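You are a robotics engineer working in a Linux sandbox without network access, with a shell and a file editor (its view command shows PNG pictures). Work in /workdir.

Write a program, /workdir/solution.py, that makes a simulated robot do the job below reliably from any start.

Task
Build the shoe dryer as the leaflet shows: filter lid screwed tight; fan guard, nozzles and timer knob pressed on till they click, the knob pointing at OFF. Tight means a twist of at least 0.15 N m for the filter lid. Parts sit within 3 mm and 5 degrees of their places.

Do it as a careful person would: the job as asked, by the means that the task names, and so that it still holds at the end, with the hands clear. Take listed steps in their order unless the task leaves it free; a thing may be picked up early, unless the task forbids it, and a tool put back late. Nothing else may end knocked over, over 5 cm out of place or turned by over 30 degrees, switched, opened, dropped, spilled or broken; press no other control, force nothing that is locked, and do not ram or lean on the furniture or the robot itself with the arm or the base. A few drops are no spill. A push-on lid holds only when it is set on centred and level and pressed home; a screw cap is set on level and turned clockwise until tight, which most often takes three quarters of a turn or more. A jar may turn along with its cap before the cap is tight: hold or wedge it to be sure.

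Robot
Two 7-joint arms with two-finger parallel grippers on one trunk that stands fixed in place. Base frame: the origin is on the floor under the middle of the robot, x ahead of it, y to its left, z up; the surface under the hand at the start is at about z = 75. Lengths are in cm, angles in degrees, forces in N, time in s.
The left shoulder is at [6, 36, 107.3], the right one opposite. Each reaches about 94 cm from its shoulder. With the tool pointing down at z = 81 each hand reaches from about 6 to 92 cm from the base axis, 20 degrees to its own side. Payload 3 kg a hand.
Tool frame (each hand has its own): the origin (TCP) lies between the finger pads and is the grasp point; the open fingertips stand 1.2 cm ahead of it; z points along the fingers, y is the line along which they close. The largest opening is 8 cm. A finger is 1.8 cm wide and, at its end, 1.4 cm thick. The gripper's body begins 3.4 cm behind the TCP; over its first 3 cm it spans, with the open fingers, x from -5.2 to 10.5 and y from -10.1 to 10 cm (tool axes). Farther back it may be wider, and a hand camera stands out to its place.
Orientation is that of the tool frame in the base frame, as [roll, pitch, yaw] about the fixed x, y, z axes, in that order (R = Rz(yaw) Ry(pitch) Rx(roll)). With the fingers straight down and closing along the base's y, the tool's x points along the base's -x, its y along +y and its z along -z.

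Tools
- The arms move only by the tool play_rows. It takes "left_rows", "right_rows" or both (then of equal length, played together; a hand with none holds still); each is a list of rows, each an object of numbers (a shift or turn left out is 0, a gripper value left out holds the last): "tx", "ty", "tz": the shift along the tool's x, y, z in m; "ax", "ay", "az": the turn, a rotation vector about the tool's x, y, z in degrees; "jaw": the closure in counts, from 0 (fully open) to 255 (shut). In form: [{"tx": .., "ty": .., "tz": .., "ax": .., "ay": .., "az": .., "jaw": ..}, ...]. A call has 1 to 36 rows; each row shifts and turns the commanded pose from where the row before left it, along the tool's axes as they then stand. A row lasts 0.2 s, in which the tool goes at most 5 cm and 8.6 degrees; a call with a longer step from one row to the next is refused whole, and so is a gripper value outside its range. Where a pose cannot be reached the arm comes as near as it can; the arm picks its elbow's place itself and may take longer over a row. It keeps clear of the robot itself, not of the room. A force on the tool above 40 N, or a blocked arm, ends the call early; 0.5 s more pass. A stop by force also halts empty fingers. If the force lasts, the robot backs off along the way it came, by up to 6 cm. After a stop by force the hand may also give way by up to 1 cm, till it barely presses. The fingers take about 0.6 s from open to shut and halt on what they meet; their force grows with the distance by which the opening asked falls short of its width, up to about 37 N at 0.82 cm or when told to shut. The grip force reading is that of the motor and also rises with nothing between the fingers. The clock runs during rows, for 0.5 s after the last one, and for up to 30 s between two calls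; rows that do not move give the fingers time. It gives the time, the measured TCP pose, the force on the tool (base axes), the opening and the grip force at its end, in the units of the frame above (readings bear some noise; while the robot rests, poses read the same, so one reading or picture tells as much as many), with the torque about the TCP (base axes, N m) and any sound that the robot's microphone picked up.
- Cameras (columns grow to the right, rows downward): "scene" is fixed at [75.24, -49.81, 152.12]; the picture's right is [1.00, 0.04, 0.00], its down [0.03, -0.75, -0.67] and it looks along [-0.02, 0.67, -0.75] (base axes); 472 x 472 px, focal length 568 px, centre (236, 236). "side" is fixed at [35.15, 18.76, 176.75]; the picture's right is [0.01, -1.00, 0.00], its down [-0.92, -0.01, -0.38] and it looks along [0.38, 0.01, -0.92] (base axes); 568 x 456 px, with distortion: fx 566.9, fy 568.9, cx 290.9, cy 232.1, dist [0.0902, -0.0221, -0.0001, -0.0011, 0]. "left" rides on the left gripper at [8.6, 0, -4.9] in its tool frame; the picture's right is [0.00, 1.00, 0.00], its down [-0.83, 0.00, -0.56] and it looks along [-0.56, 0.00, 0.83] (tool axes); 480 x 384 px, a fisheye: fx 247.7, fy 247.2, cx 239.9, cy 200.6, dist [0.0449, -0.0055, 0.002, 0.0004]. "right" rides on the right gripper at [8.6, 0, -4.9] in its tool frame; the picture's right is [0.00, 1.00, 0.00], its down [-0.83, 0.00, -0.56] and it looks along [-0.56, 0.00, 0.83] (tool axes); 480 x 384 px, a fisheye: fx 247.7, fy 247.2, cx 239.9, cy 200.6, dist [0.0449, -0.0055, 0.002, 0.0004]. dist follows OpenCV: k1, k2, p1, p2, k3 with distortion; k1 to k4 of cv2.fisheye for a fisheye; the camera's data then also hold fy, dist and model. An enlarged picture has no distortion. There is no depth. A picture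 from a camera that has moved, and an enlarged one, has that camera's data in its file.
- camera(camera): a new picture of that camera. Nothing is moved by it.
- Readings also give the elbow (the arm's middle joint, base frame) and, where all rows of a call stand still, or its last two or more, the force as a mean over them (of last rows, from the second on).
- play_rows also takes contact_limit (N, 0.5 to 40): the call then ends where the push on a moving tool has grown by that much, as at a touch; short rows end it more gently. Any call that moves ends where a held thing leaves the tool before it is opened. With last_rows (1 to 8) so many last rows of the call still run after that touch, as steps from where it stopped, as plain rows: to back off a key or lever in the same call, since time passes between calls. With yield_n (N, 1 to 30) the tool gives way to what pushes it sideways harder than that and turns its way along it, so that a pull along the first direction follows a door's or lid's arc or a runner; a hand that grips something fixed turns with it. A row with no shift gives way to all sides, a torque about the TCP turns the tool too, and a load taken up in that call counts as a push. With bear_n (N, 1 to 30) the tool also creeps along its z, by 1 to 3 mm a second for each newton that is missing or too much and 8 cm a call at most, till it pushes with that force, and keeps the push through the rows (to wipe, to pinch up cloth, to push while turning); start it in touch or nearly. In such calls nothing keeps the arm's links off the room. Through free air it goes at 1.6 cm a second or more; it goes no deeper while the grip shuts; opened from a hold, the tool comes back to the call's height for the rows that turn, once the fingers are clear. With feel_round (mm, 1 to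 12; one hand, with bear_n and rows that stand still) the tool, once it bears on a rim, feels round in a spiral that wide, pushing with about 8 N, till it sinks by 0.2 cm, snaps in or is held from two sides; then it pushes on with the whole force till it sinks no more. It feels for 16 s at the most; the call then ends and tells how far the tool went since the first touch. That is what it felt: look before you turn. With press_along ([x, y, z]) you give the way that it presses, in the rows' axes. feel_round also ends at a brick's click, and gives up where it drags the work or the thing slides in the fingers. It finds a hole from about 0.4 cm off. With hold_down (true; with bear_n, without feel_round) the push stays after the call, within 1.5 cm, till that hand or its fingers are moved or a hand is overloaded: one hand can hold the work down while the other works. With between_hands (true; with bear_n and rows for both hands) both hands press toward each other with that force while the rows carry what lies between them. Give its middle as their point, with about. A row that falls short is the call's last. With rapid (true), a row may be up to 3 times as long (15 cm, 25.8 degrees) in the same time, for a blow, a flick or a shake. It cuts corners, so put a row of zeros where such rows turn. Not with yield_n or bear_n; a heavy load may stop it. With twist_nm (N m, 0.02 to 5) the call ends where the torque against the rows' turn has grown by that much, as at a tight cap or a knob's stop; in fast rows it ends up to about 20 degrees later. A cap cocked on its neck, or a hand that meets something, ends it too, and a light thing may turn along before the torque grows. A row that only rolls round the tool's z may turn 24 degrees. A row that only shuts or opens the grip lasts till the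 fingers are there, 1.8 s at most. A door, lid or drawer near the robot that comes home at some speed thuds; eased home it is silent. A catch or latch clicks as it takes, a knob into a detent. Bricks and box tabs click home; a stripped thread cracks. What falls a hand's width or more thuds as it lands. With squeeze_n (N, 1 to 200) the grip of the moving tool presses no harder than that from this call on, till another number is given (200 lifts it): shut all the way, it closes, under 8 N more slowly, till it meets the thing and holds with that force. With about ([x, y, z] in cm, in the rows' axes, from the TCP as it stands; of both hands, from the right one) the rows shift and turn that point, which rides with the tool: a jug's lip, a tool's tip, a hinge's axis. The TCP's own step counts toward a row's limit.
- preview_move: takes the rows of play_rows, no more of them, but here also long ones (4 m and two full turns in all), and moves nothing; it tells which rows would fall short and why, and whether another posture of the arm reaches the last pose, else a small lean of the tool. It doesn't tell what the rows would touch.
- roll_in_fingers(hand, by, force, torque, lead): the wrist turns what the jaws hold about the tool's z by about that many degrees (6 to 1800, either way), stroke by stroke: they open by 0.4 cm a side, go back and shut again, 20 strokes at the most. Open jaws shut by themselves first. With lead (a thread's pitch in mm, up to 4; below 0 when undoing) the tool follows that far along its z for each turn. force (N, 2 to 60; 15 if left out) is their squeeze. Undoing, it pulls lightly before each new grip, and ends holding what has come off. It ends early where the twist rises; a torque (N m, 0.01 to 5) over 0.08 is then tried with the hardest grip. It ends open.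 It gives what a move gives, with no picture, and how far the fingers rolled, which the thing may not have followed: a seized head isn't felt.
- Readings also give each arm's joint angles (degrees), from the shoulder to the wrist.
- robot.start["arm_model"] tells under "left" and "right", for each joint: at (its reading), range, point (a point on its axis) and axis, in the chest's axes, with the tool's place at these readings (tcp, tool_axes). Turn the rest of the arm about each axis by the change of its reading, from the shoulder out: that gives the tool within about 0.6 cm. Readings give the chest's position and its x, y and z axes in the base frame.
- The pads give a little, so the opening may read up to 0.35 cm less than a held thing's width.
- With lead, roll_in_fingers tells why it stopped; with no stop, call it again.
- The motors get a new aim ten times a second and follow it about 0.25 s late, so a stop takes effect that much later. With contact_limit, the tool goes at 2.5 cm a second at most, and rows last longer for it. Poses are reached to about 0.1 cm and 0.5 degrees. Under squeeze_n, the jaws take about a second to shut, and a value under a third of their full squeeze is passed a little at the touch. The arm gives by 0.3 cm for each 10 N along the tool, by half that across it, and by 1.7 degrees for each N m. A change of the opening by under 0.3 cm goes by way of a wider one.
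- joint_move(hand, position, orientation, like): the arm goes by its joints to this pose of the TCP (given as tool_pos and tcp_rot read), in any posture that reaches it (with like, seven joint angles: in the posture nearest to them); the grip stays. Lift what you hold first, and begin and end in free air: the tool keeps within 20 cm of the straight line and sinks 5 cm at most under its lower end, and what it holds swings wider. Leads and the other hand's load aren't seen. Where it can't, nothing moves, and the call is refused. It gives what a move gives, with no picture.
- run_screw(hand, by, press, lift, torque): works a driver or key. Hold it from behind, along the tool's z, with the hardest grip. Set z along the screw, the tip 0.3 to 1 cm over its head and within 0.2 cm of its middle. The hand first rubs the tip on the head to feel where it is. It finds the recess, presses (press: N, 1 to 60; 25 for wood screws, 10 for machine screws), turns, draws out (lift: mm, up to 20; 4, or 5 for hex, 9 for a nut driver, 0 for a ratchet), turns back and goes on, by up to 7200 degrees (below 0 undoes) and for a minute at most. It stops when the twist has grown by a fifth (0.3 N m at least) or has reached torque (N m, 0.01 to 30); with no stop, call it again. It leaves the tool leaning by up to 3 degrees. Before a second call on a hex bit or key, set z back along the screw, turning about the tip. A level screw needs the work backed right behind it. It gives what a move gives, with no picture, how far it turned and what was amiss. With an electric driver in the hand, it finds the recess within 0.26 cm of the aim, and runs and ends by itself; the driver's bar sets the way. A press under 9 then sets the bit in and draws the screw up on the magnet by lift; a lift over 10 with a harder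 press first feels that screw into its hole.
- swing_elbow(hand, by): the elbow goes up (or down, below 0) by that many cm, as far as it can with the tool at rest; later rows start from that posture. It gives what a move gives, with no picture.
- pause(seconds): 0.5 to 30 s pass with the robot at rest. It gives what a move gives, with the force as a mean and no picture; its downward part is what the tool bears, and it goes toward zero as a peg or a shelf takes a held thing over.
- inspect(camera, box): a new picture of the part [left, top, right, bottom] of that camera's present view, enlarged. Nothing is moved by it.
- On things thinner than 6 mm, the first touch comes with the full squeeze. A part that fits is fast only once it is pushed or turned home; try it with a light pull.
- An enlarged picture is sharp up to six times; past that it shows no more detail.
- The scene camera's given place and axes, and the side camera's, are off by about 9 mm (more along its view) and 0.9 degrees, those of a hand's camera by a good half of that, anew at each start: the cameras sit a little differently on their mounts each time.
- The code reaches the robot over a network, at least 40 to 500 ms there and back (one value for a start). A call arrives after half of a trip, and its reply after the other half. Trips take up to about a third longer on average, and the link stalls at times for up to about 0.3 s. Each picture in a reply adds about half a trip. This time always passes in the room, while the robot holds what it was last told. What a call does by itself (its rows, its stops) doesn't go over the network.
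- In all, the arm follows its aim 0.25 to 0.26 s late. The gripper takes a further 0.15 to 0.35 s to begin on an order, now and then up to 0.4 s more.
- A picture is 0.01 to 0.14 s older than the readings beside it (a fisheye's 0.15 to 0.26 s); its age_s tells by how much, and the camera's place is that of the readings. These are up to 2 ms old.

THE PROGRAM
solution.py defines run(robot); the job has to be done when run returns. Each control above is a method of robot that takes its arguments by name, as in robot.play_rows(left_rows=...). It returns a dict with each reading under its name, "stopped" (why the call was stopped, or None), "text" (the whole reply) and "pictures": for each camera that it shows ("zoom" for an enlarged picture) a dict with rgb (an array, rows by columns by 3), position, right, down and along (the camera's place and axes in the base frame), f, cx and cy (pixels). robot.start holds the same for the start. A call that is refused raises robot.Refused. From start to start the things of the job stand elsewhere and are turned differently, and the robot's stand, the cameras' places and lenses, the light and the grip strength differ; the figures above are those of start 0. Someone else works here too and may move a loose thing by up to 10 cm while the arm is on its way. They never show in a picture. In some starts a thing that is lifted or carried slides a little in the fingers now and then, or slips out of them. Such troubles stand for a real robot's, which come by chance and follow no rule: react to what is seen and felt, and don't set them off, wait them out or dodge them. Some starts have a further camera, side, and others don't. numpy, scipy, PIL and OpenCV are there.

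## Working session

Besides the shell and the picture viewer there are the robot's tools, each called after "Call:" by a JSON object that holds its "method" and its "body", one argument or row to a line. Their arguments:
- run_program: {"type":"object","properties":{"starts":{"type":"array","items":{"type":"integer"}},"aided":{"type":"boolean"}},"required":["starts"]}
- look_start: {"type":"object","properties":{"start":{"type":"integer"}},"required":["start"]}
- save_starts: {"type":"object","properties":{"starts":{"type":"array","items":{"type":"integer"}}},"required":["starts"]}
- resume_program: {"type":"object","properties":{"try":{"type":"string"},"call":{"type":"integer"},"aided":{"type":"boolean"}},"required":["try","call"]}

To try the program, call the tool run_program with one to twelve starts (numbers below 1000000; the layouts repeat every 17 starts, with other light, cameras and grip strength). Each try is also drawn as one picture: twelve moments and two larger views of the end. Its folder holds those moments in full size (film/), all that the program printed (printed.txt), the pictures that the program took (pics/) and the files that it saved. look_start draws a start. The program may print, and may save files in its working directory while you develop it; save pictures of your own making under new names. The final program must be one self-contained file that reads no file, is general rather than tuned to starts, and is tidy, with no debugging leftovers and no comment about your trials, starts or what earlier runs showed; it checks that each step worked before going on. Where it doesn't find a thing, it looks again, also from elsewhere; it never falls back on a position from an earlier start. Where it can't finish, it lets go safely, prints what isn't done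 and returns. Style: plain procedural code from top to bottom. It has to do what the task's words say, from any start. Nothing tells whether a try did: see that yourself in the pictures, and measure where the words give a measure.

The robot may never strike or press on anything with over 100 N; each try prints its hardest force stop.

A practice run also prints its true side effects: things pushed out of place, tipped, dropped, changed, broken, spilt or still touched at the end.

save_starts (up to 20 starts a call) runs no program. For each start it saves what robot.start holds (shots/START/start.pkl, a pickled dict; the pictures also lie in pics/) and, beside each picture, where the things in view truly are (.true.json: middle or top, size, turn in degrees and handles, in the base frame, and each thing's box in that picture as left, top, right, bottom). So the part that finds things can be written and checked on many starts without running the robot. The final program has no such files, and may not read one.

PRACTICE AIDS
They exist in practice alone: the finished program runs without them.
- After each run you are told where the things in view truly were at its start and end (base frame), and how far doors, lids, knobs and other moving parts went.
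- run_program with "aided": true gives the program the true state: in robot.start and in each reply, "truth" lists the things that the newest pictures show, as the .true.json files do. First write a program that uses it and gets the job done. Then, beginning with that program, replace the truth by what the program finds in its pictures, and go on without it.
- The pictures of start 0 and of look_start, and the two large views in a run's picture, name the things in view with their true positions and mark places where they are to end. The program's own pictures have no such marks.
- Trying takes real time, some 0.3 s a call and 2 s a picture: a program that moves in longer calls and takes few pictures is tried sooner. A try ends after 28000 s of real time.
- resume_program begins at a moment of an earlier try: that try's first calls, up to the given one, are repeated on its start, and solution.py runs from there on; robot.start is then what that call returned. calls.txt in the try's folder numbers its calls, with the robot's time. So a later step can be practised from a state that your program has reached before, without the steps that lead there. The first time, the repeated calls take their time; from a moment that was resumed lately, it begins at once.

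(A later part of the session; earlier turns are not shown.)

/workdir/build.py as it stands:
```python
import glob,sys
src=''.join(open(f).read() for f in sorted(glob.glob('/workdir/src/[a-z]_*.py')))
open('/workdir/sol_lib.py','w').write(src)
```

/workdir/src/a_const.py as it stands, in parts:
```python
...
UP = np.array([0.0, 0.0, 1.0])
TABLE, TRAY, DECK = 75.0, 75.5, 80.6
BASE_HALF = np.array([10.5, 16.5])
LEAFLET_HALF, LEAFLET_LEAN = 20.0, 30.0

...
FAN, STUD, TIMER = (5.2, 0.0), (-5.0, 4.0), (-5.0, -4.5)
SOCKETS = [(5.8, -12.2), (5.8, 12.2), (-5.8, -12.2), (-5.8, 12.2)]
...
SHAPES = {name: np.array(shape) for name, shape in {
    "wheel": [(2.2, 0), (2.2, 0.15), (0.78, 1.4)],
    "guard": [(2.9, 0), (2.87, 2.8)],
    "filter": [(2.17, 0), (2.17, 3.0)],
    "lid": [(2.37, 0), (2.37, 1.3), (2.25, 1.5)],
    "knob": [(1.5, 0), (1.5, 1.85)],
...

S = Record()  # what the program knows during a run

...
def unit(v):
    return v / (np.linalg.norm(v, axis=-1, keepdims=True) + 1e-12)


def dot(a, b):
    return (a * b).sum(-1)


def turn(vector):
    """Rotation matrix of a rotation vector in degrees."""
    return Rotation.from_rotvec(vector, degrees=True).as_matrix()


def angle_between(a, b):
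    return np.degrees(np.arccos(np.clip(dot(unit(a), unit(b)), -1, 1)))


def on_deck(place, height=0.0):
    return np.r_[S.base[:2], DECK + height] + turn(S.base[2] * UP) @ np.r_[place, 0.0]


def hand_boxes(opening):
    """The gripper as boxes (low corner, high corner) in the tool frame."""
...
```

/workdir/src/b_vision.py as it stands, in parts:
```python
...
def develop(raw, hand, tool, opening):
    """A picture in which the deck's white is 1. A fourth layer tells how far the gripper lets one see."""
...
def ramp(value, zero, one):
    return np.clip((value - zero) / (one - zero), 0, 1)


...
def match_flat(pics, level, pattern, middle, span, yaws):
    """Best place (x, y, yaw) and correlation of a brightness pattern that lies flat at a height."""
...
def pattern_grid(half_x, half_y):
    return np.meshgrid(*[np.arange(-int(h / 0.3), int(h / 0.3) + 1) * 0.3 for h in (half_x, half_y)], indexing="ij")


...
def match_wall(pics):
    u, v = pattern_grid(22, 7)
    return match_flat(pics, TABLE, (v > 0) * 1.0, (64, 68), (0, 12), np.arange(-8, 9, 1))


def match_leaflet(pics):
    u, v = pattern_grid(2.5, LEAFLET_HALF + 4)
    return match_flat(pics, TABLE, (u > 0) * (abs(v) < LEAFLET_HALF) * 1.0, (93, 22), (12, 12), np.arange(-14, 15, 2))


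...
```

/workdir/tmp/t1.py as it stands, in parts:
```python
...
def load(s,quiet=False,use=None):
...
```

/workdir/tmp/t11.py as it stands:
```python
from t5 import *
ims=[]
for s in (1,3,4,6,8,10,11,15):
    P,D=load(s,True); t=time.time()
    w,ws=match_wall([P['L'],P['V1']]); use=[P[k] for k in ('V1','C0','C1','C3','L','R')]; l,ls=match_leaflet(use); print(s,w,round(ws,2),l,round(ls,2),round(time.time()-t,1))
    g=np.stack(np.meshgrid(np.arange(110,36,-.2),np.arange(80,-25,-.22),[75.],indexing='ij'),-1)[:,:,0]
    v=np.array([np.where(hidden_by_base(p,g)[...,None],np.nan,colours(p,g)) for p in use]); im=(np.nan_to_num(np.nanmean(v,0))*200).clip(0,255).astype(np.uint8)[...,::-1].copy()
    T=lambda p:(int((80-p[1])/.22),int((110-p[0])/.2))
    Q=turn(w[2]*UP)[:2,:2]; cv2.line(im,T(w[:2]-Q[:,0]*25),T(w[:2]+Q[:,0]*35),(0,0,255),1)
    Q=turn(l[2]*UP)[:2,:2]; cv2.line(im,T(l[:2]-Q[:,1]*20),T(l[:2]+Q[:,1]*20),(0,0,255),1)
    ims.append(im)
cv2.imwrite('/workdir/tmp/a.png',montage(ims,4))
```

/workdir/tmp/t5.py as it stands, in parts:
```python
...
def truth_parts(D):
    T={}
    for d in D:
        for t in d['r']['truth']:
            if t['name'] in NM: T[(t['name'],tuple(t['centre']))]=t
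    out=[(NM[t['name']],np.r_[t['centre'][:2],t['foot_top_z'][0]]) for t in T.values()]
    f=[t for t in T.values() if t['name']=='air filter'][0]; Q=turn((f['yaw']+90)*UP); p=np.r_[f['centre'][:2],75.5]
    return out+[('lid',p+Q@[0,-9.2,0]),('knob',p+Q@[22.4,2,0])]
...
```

View /workdir/tmp/a.png

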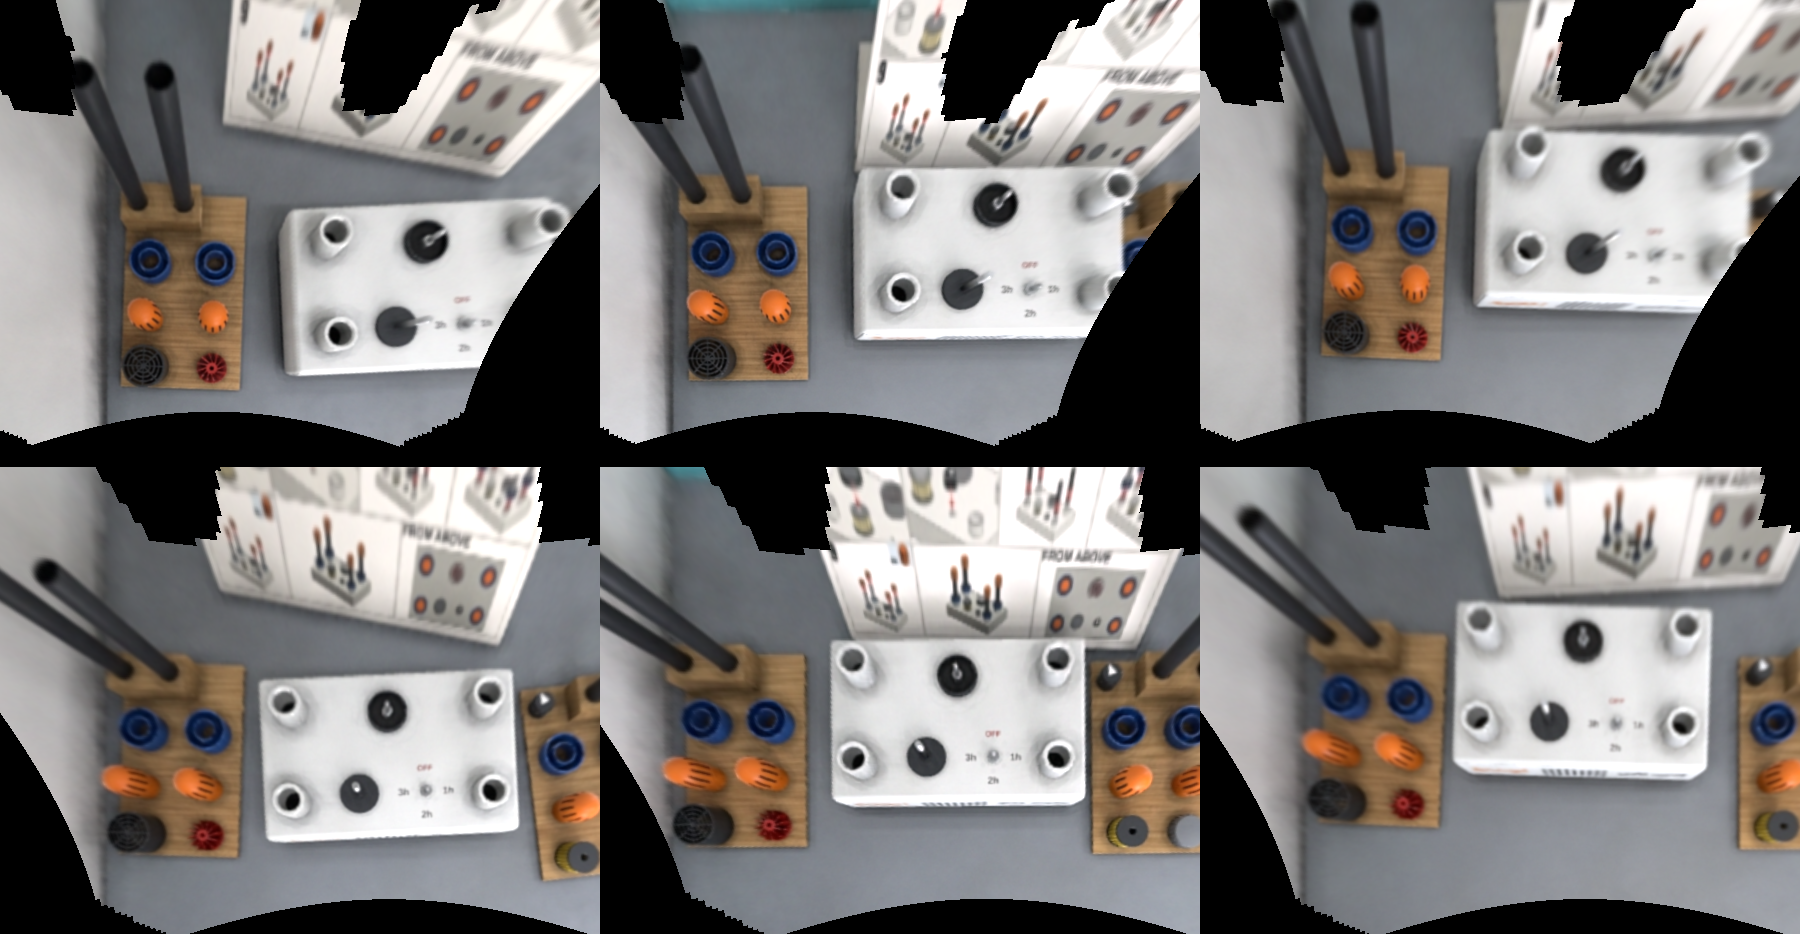

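```bash
cd /workdir; python3 - <<'E'
s=open('/workdir/src/b_vision.py').read()
s=s.replace('''    u, v = pattern_grid(22, 7)
    return match_flat(pics, TABLE, (v > 0) * 1.0, (64, 68), (0, 12), np.arange(-8, 9, 1))''','''    """The wall on the left shows as a light face beyond the dark gap at the table's edge."""
    u, v = pattern_grid(12, 4)
    return match_flat(pics, TABLE, np.interp(v, [-1.2, -0.6, 1.4], [0.45, 0.25, 0.8]), (62, 70), (0, 14), [0])''')
s=s.replace("(93, 22), (12, 12), np.arange(-14, 15, 2))","(93, 22), (12, 16), np.arange(-18, 19, 2))")
open('/workdir/src/b_vision.py','w').write(s)
s=open('/workdir/src/a_const.py').read()
s=s.replace("LEAFLET_HALF, LEAFLET_LEAN = 20.0, 30.0","LEAFLET_HALF, LEAFLET_LEAN = 21.0, 28.0")
open('/workdir/src/a_const.py','w').write(s)
E
cat > src/c_plan.py <<'E'


# ---------------------------------------------------------------- room for the arm

TOOL_DOWN = np.diag([-1.0, 1.0, -1.0])
PAD = np.array([0.0, 0.0, 0.3])
GRIP_HEIGHTS = {"wheel": [1.15], "guard": [1.8, 2.3], "filter": [2.0], "lid": [1.15], "knob": [1.2],
                "tube": [13.0], "collar": [1.15], "nozzle": [2.9]}


def tool_axes(lean, spin):
    """Tool orientations: spun about the vertical, then leant by a horizontal rotation vector."""
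    return turn(lean) @ turn(np.multiply.outer(spin, UP)) @ TOOL_DOWN


def lean_and_spin(axes):
    back = -axes[..., 2]
    lean = unit(np.cross(UP, back)) * angle_between(UP, back)[..., None]
    upright = turn(-lean) @ axes
    return lean, np.degrees(np.arctan2(-upright[..., 1, 0], -upright[..., 0, 0]))


def tilted(spin, tilt):
    """The tool spun about the vertical and tilted towards its camera's side."""
    return turn(np.multiply.outer(spin, UP)) @ turn(np.multiply.outer(tilt, [0, -1, 0])) @ TOOL_DOWN


def arm_posture(hand, positions, axes):
    """Balls (middles, radii) round the wrist and forearm, and the cost of each pose for the joints."""
    side, finger = SIDES[hand], axes[..., 2]
    flange = positions - 20.7 * finger
    forearm = flange - S.shoulder[hand]
    for _ in range(4):
        offset = unit(forearm - dot(forearm, finger)[:, None] * finger)
        wrist = flange - 8.8 * offset
        reach = np.linalg.norm(wrist - S.shoulder[hand], axis=1, keepdims=True)
        line = (wrist - S.shoulder[hand]) / reach
        droop = np.arccos(np.clip((reach ** 2 + 39.3 ** 2 - 32.7 ** 2) / (2 * reach * 39.3), -1, 1)) + 0.21
        forearm = line * np.cos(droop) + unit(line * line[:, 2:] - UP) * np.sin(droop)
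    bulge = side * np.cross(finger, offset)
    twist = angle_between(bulge, side * np.cross(forearm, UP))
    roll = side * np.degrees(np.arctan2(-dot(offset, axes[..., 1]), -dot(offset, axes[..., 0])))
    roll = (roll + 225) % 360 - 225
    cost = (ramp(reach[:, 0], 67, 71) ** 2 + ramp(twist, 30, 70) + ramp(angle_between(forearm, finger), 30, 10)
            + 0.5 * ramp(abs(roll), 20, 200))
    possible = (reach[:, 0] < 70.8) & (twist < 70) & (angle_between(forearm, finger) > 10) & (roll > -195) & (roll < 107)
    middles = [wrist, wrist + 8 * bulge, wrist + 8 * bulge - 8 * forearm, wrist + 6 * bulge - 15 * forearm,
               wrist + bulge - 23 * forearm, wrist + 4.4 * offset, flange, flange + 4 * finger, flange + 8 * finger]
    return np.stack(middles, 1), np.array([6.6, 6.2, 5.8, 6.0, 7.5, 6.0, 5.2, 4.9, 4.8]), np.where(possible, cost, np.inf)


def hand_points(opening):
    """Points on the edges of the gripper's boxes, the margin of each, and which are on the fingers."""
    points, margins = [], []
    for i, (low, high) in enumerate(hand_boxes(opening)):
        ticks = [np.linspace(a, b, int(np.ceil((b - a) / (1.0 if i > 3 else 1.9))) + 1) for a, b in zip(low, high)]
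        grid = np.stack(np.meshgrid(*ticks), -1).reshape(-1, 3)
        grid = grid[((grid == low) | (grid == high)).sum(1) + (grid[:, 2] == high[2]) >= 2 + (grid[:, 2] == low[2])]
        points.append(grid)
        margins.append(np.full(len(grid), 0.0 if i > 3 else 0.3 if i == 3 else 0.2))
    return np.vstack(points), np.concatenate(margins)


def block(middle, top, radius=0.0, half=(0.0, 0.0), yaw=0.0, lean=0.0):
    """An obstacle: a box with rounded corners that reaches from the floor up to `top`."""
    return [middle[0], middle[1], top, radius, half[0], half[1], np.radians(yaw), np.tan(np.radians(lean))]


def part_blocks(part):
    shape = SHAPES[part.kind]
    radius, height = shape[:, 0].max(), shape[-1, 1]
    if part.axis[2] > 0.9:
        top = part.foot + height * part.axis
        if part.kind == "nozzle":
            return [block(part.foot, top[2] - 0.9, radius), block(top, top[2], 1.4)]
        return [block(top, top[2], radius)]
    middle, level = part.foot + height / 2 * part.axis, np.hypot(*part.axis[:2])
    top = middle[2] + abs(part.axis[2]) * height / 2 + level * radius
    if level < 0.5:
        return [block(middle, top, radius + level * height / 2)]
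    return [block(middle, top, 0, (height / 2, radius), np.degrees(np.arctan2(part.axis[1], part.axis[0])))]


def obstacles(without=()):
    leaflet = S.leaflet[:2] + turn(S.leaflet[2] * UP)[:2, 0] * 14.5
    blocks = [block((70, 20), TABLE, 0, (99, 99)), block((70, S.wall + 50), 300, 0, (99, 50)),
              block(leaflet, 104, 0, (15, LEAFLET_HALF + 2), S.leaflet[2], LEAFLET_LEAN),
              block(S.base, DECK, 0.5, BASE_HALF - 0.5, S.base[2]), block(on_deck(STUD), DECK + 4.4, 0.6),
              block(on_deck(FAN), DECK + 2.6, 0.6), block(on_deck(TIMER), DECK + 1.5, 0.6)]
    blocks += [block(on_deck(place), DECK + 2.45, 2.0) for place in SOCKETS] + S.holders
    for part in S.parts:
        if not any(part is other for other in without):
            blocks += part_blocks(part)
    return np.array(blocks)


def gaps(points, blocks):
    """Distance of each point from the nearest obstacle."""
    least = np.full(points.shape[:-1], 9.0, np.float32)
    x, y, z = np.moveaxis(points, -1, 0).astype(np.float32)
    for bx, by, top, radius, half_x, half_y, yaw, lean in blocks.astype(np.float32):
        dx, dy = x - bx, y - by
        u = abs(dx * np.cos(yaw) + dy * np.sin(yaw) - lean * (z - TABLE)) - half_x
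        v = abs(dy * np.cos(yaw) - dx * np.sin(yaw)) - half_y
        aside = np.sqrt(u.clip(0) ** 2 + v.clip(0) ** 2) + np.maximum(u, v).clip(None, 0) - radius
        above = z - top
        gap = np.sqrt(aside.clip(0) ** 2 + above.clip(0) ** 2) + np.maximum(aside, above).clip(None, 0)
        least = np.minimum(least, gap)
    return least


def pose_costs(hand, positions, axes, opening, blocks, support=None, load=None):
    """Cost of each tool pose, infinite where the arm can't take it, and the room that is left there.
    The fingers may come close to what is no higher than `support`; `load` are balls in the tool frame."""
    balls, radii, cost = arm_posture(hand, positions, axes)
    room, ok = np.full(len(cost), -9.0), np.isfinite(cost)
    points, margins = hand_points(opening)
    if load is not None:
        points, margins = np.vstack([points, load[:, :3]]), np.r_[margins, load[:, 3]]
    world = positions[ok, None] + points @ axes[ok].transpose(0, 2, 1)
    tips = (margins == 0) & (support is not None)
    room[ok] = np.minimum((gaps(balls[ok], blocks) - radii).min(1), (gaps(world[:, ~tips], blocks) - margins[~tips]).min(1))
    if tips.any():
        room[ok] = np.minimum(room[ok], gaps(world[:, tips], blocks[blocks[:, 2] > support + 0.7]).min(1))
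    return cost, room


def work_costs(hand, positions, axes, opening, blocks, support, rise):
    """Cost of tool poses at which a part is taken or set down, coming from `rise` above."""
    cost, room = pose_costs(hand, positions, axes, opening, blocks, support)
    cost = np.maximum(cost, arm_posture(hand, positions + rise * UP, axes)[2])
    return np.where(room > 0.15, cost + 2 * ramp(room, 1.3, 0.15) ** 2, np.inf)


def width_of(kind):
    return 2 * SHAPES[kind][:, 0].max()


def open_width(kind):
    return min(width_of(kind) + 1.3, 8.0)


def pick_options(hand, part, blocks):
    """Ways to take a part: costs, tool positions and axes, and a grip number. Ways with the same
    number hold the part alike but for a turn about its axis."""
    kind, upright = part.kind, part.axis[2] > 0.9
    if abs(part.axis[2]) > 0.9:
        spins = np.arange(-180, 180, 7.5)
    else:
        spins = np.degrees(np.arctan2(part.axis[1], part.axis[0])) + np.array([0, 180])
    tilts = [0] if kind == "lid" and upright else []
    tilts = np.r_[np.arange(-48, 49, 8)]
    spin, tilt, height = (a.ravel() for a in np.meshgrid(spins, tilts, GRIP_HEIGHTS[kind]))
    axes = tilted(spin, tilt)
    number = np.unique(np.c_[tilt, height, spin * (abs(part.axis[2]) <= 0.9)], axis=0, return_inverse=True)[1].ravel()
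    pads = part.foot + height[:, None] * part.axis
    support = part.level
    pads[:, 2] = np.maximum(pads[:, 2], support + 0.25 + 0.9 * (abs(axes[:, 2, 0]) + abs(axes[:, 2, 2])))
    positions = pads - axes @ PAD
    cost = work_costs(hand, positions, axes, open_width(kind), blocks, support, 7) + (tilt / 35) ** 2
    return cost, positions, axes, number


def hold_of(part, position, axes):
    """A part's pose in the frame of the tool."""
    return Record(foot=(part.foot - position) @ axes, axis=part.axis @ axes, arrow=part.arrow @ axes)


def place_options(hand, kind, hold, goal, blocks):
    """Ways to bring a held part to a goal: costs, tool positions and axes."""
    axes = TOOL_DOWN
    leaning = axes @ hold.axis
    axes = turn(unit(np.cross(leaning, UP) + [0, 1e-9, 0]) * angle_between(leaning, UP)) @ axes
    spins = np.arange(-180, 180, 7.5)
    if goal.arrow is not None:
        arrow = axes @ hold.arrow
        spins = np.degrees([np.arctan2(goal.arrow[1], goal.arrow[0]) - np.arctan2(arrow[1], arrow[0])])
    axes = turn(np.multiply.outer(spins, UP)) @ axes
    positions = goal.foot - axes @ hold.foot
    cost = work_costs(hand, positions, axes, open_width(kind), blocks, goal.foot[2], goal.rise)
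    if goal.screwed and angle_between(leaning, UP) > 3:
        cost += np.inf
    return cost, positions, axes


def plan_transfer(part, goal, hands):
    """The cheapest way to take a part and bring it to a goal in one grip, or None."""
    best = None
    blocks = obstacles([part])
    at_goal = obstacles([part] + goal.on)
    for hand in hands:
        cost, positions, axes, number = pick_options(hand, part, blocks)
        tried = set()
        for i in np.argsort(cost):
            if cost[i] >= (best.cost if best else np.inf):
                break
            if number[i] not in tried or goal.arrow is not None:
                tried.add(number[i])
                placing = place_options(hand, part.kind, hold_of(part, positions[i], axes[i]), goal, at_goal)
                total = cost[i] + placing[0].min()
                if total < (best.cost if best else np.inf):
                    best = Record(cost=total, hand=hand, part=part, goal=goal, position=positions[i], axes=axes[i])
    return best
E
sed -i 's/^S = Record()  # what/SIDES = {"left": 1, "right": -1}\n\nS = Record()  # what/' src/a_const.py
python3 build.py; cd tmp; python3 t11.py 2>/dev/null; cat > t13.py <<'E'
from t5 import *
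import json
def layout(s):
    st=pickle.load(open(f'/workdir/shots/{s}/start.pkl','rb')); th=json.load(open(f'/workdir/shots/{s}/pics/000_scene.true.json'))['things']
    b=[t for t in th if t['name']=='dryer base'][0]; S.base=np.r_[b['centre'][:2],b['yaw']+90]
    S.mount={'left':np.zeros(6),'right':np.zeros(6)}; S.white={'left':np.float32(170),'right':np.float32(170)}
    S.shoulder={h:np.array([6,36*k,107.3]) for h,k in SIDES.items()}
    pics=[develop(st['pictures'][h],h,(np.array(st[h+'_tool_pos']),Rotation.from_euler('xyz',st[h+'_tcp_rot'],degrees=True).as_matrix()),8) for h in SIDES]
    S.leaflet=match_leaflet(pics)[0]; S.wall=70 if s in (2,4,10) else 65
    S.parts=[Record(kind=k,foot=p,axis=UP,arrow=turn(UP*(s*97%360-180 if 0 else 20))[:,0],level=75.5,done=False) for k,p in truth_parts([{'r':{'truth':th}}])]
    tubes=[p.foot for p in S.parts if p.kind=='tube']; S.holders=[]
    for t in tubes:
        o=sorted(tubes,key=lambda q:np.linalg.norm(q-t))[1]-t
        S.holders.append(block(t+o/2,78.3,0,(5.5,2.3),np.degrees(np.arctan2(o[1],o[0]))))
def goals():
    G=lambda k,pl,h,rise,**kw: Record(**{**dict(kind=k,foot=on_deck(pl,h),rise=rise,arrow=None,screwed=False,on=[],place=pl),**kw})
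    return [G('wheel',FAN,.7,5),G('guard',FAN,0,6),G('filter',STUD,.3,7),G('lid',STUD,3.3,4,screwed=True),G('knob',TIMER,.2,5,arrow=turn(S.base[2]*UP)[:,0])]+[G('tube',p,0,5) for p in SOCKETS]+[G('collar',p,12.4,9) for p in SOCKETS]+[G('nozzle',p,13.7,7) for p in SOCKETS]
def desc(pl):
    l,sp=lean_and_spin(pl.axes); t=np.degrees(np.arcsin(-pl.axes[2,0])); return f"{pl.hand[0]}{sp:.0f}/{t:.0f}:{pl.cost:.1f}"
if __name__=='__main__':
  for s in map(int,sys.argv[1:]):
    layout(s); t0=time.time(); out=[]
    for g in goals():
        g.on=[p for p in S.parts if p.done and np.linalg.norm((p.foot-g.foot)[:2])<1]
        cands=sorted([p for p in S.parts if p.kind==g.kind and not p.done],key=lambda p:abs(p.foot[1]-g.foot[1]))
        cands=[p for p in cands if (p.foot[1]>22)==(g.place[1]>0)] or cands
        plans=[x for x in (plan_transfer(p,g,SIDES) for p in cands) if x]
        if plans: pl=min(plans,key=lambda x:x.cost); p=pl.part; out.append(g.kind[:2]+' '+desc(pl))
        else:
            p=cands[0]; spot=Record(foot=on_deck((-21,-10),TABLE-DECK),rise=5,arrow=None,screwed=False,on=[])
            a=plan_transfer(p,spot,SIDES); p.foot=spot.foot; p.level=75; b=plan_transfer(p,g,SIDES)
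            out.append(g.kind[:2]+' ['+(desc(a) if a else 'NONE')+' '+(desc(b) if b else 'NONE')+']')
        p.foot=g.foot-(9.95*UP if g.kind=='collar' else 0); p.done=True
    print(s,S.leaflet.round(),' | '.join(out),round(time.time()-t0))
E
python3 t13.py 0 1 2 3
```

```text
1 [62.  64.9  0. ] 0.89 [95.163 21.698  8.   ] 0.87 1.1
3 [62.  64.9  0. ] 0.87 [ 93.716  32.582 -12.   ] 0.81 1.6
4 [62. 70.  0.] 0.88 [88.706 20.797 -4.   ] 0.64 1.2
6 [62.  64.9  0. ] 0.92 [95.963 31.229  4.   ] 0.87 1.1
8 [62.  64.9  0. ] 0.96 [94.59  28.059  2.   ] 0.84 1.2
10 [62. 70.  0.] 0.92 [91.564 33.929  4.   ] 0.89 1.4
11 [62.  65.2  0. ] 0.88 [96.602 13.42   2.   ] 0.87 1.1
15 [62.  64.9  0. ] 0.87 [91.937 18.06   2.   ] 0.87 1.2
0 [96. 17. -6.] wh l38/-8:0.5 | gu l-30/-8:0.4 | fi l7/-0:0.1 | li l45/-0:0.8 | kn [NONE l-22/-8:0.1] | tu r45/32:1.4 | tu l38/8:0.1 | tu r23/24:0.7 | tu l60/-0:0.1 | co r150/-32:3.5 | co l-22/-16:0.7 | co [NONE l-45/-8:0.1] | co l68/-16:1.1 | no l-53/24:0.7 | no l-120/8:0.4 | no l-53/-0:0.1 | no l38/-0:0.1 2
1 [95. 24.  8.] wh l30/-0:0.4 | gu l-45/-8:0.7 | fi l-165/-16:0.5 | li l38/-0:0.2 | kn [NONE l-22/-8:0.1] | tu r30/24:0.9 | tu l30/8:0.1 | tu r15/24:0.6 | tu l53/8:0.3 | co r-30/24:2.0 | co l-30/-16:0.8 | co r-75/-24:2.4 | co l68/-24:1.0 | no l-45/16:0.2 | no l38/-0:0.2 | no l-30/-0:0.0 | no l53/-0:0.0 2
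2 [89. 36.  0.] wh l-0/-0:0.7 | gu l-38/-8:0.2 | fi l-38/-0:0.0 | li l45/-0:0.2 | kn l150/-24:4.9 | tu r45/32:1.1 | tu l38/8:0.1 | tu r23/24:0.8 | tu l68/16:0.5 | co l-135/-16:1.0 | co l38/-16:1.1 | co r142/-16:0.9 | co l-135/-16:1.2 | no l-45/-0:0.0 | no l45/-0:0.0 | no l-45/8:0.1 | no l60/-0:0.0 2
3 [ 93.  27. -12.] wh l38/-8:0.4 | gu l60/8:1.6 | fi l-0/-0:0.1 | li l45/-0:0.2 | kn [NONE l-22/-8:0.1] | tu r53/24:0.6 | tu l30/8:0.1 | tu r22/8:0.1 | tu l68/16:0.5 | co l150/-16:1.2 | co l135/-16:0.7 | co l-128/-16:1.0 | co [NONE l-30/-8:0.1] | no l-45/8:0.1 | no l75/-0:0.1 | no l-38/-0:0.0 | no l53/-8:0.1 2
```

```bash
cd /workdir; ls; cat build.py; cat src/a_const.py
```

```text
build.py
e1.py
e2.py
e3.py
e4.py
e5.py
e6.py
lib0.py
mont.py
pics
runs
shots
sol_lib.py
solution.py
src
start0
tmp
vis0.py
import glob,sys
src=''.join(open(f).read() for f in sorted(glob.glob('/workdir/src/[a-z]_*.py')))
open('/workdir/sol_lib.py','w').write(src)
"""Builds the shoe dryer with two arms and their hand cameras.

Lengths are in cm, angles in degrees, forces in N. Every part is a round body that is known by
its outline. Its pose is its foot (the middle of its underside) and its axis.
"""
from types import SimpleNamespace as Record

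import cv2
import numpy as np
from scipy.spatial.transform import Rotation

# ---------------------------------------------------------------- the things

UP = np.array([0.0, 0.0, 1.0])
TABLE, TRAY, DECK = 75.0, 75.5, 80.6
BASE_HALF = np.array([10.5, 16.5])
LEAFLET_HALF, LEAFLET_LEAN = 21.0, 28.0

# Places on the base's deck: towards its back (where OFF is), towards its left.
FAN, STUD, TIMER = (5.2, 0.0), (-5.0, 4.0), (-5.0, -4.5)
SOCKETS = [(5.8, -12.2), (5.8, 12.2), (-5.8, -12.2), (-5.8, 12.2)]

# Outlines as (radius, height) from the bottom up.
SHAPES = {name: np.array(shape) for name, shape in {
    "wheel": [(2.2, 0), (2.2, 0.15), (0.78, 1.4)],
    "guard": [(2.9, 0), (2.87, 2.8)],
    "filter": [(2.17, 0), (2.17, 3.0)],
    "lid": [(2.37, 0), (2.37, 1.3), (2.25, 1.5)],
    "knob": [(1.5, 0), (1.5, 1.85)],
    "tube": [(1.2, 0), (1.3, 0.15), (1.3, 14.85), (1.2, 15.0)],
    "collar": [(2.8, 0), (2.8, 1.65)],
    "nozzle": [(1.74, 0), (1.74, 1.35), (1.93, 2.2), (1.94, 3.6), (1.62, 4.6), (0.95, 5.2), (0.2, 5.38)],
    "well": [(2.5, 0), (2.5, 0.55)],
    "disc": [(2.48, 0), (2.48, 0.29)],
    "socket": [(1.41, 2.45), (1.32, 2.32)],
}.items()}

# Circles on a part's top as (radius, +1 where the inside is the brighter, else -1).
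RINGS = {"wheel": [(0.33, -1), (0.78, 1)], "guard": [(2.6, -1)], "tube": [(1.1, -1)],
         "collar": [(1.38, -1), (1.58, 1), (2.6, -1)]}

SIDES = {"left": 1, "right": -1}

S = Record()  # what the program knows during a run


# ---------------------------------------------------------------- geometry

def unit(v):
    return v / (np.linalg.norm(v, axis=-1, keepdims=True) + 1e-12)


def dot(a, b):
    return (a * b).sum(-1)


def turn(vector):
    """Rotation matrix of a rotation vector in degrees."""
    return Rotation.from_rotvec(vector, degrees=True).as_matrix()


def angle_between(a, b):
    return np.degrees(np.arccos(np.clip(dot(unit(a), unit(b)), -1, 1)))


def on_deck(place, height=0.0):
    return np.r_[S.base[:2], DECK + height] + turn(S.base[2] * UP) @ np.r_[place, 0.0]


def hand_boxes(opening):
    """The gripper as boxes (low corner, high corner) in the tool frame."""
    boxes = [((-1.9, -10.1, -7.0), (1.9, 10.1, -3.4)), ((-3.0, -9.5, -10.3), (3.0, 9.5, -7.0)),
             ((-5.2, -1.7, -8.8), (-2.9, 1.7, -4.9)), ((8.0, -1.3, -7.4), (10.5, 1.3, -4.3))]
    for half, inner, outer, back, front in ((0.9, 0, 1.5, -0.6, 1.2), (0.9, 0.4, 2.0, -1.5, -0.6),
                                            (1.05, 0.9, 2.6, -3.4, -1.5)):
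        inner, outer = inner + opening / 2, outer + opening / 2
        boxes += [((-half, inner, back), (half, outer, front)), ((-half, -outer, back), (half, -inner, front))]
    return np.array(boxes)
```

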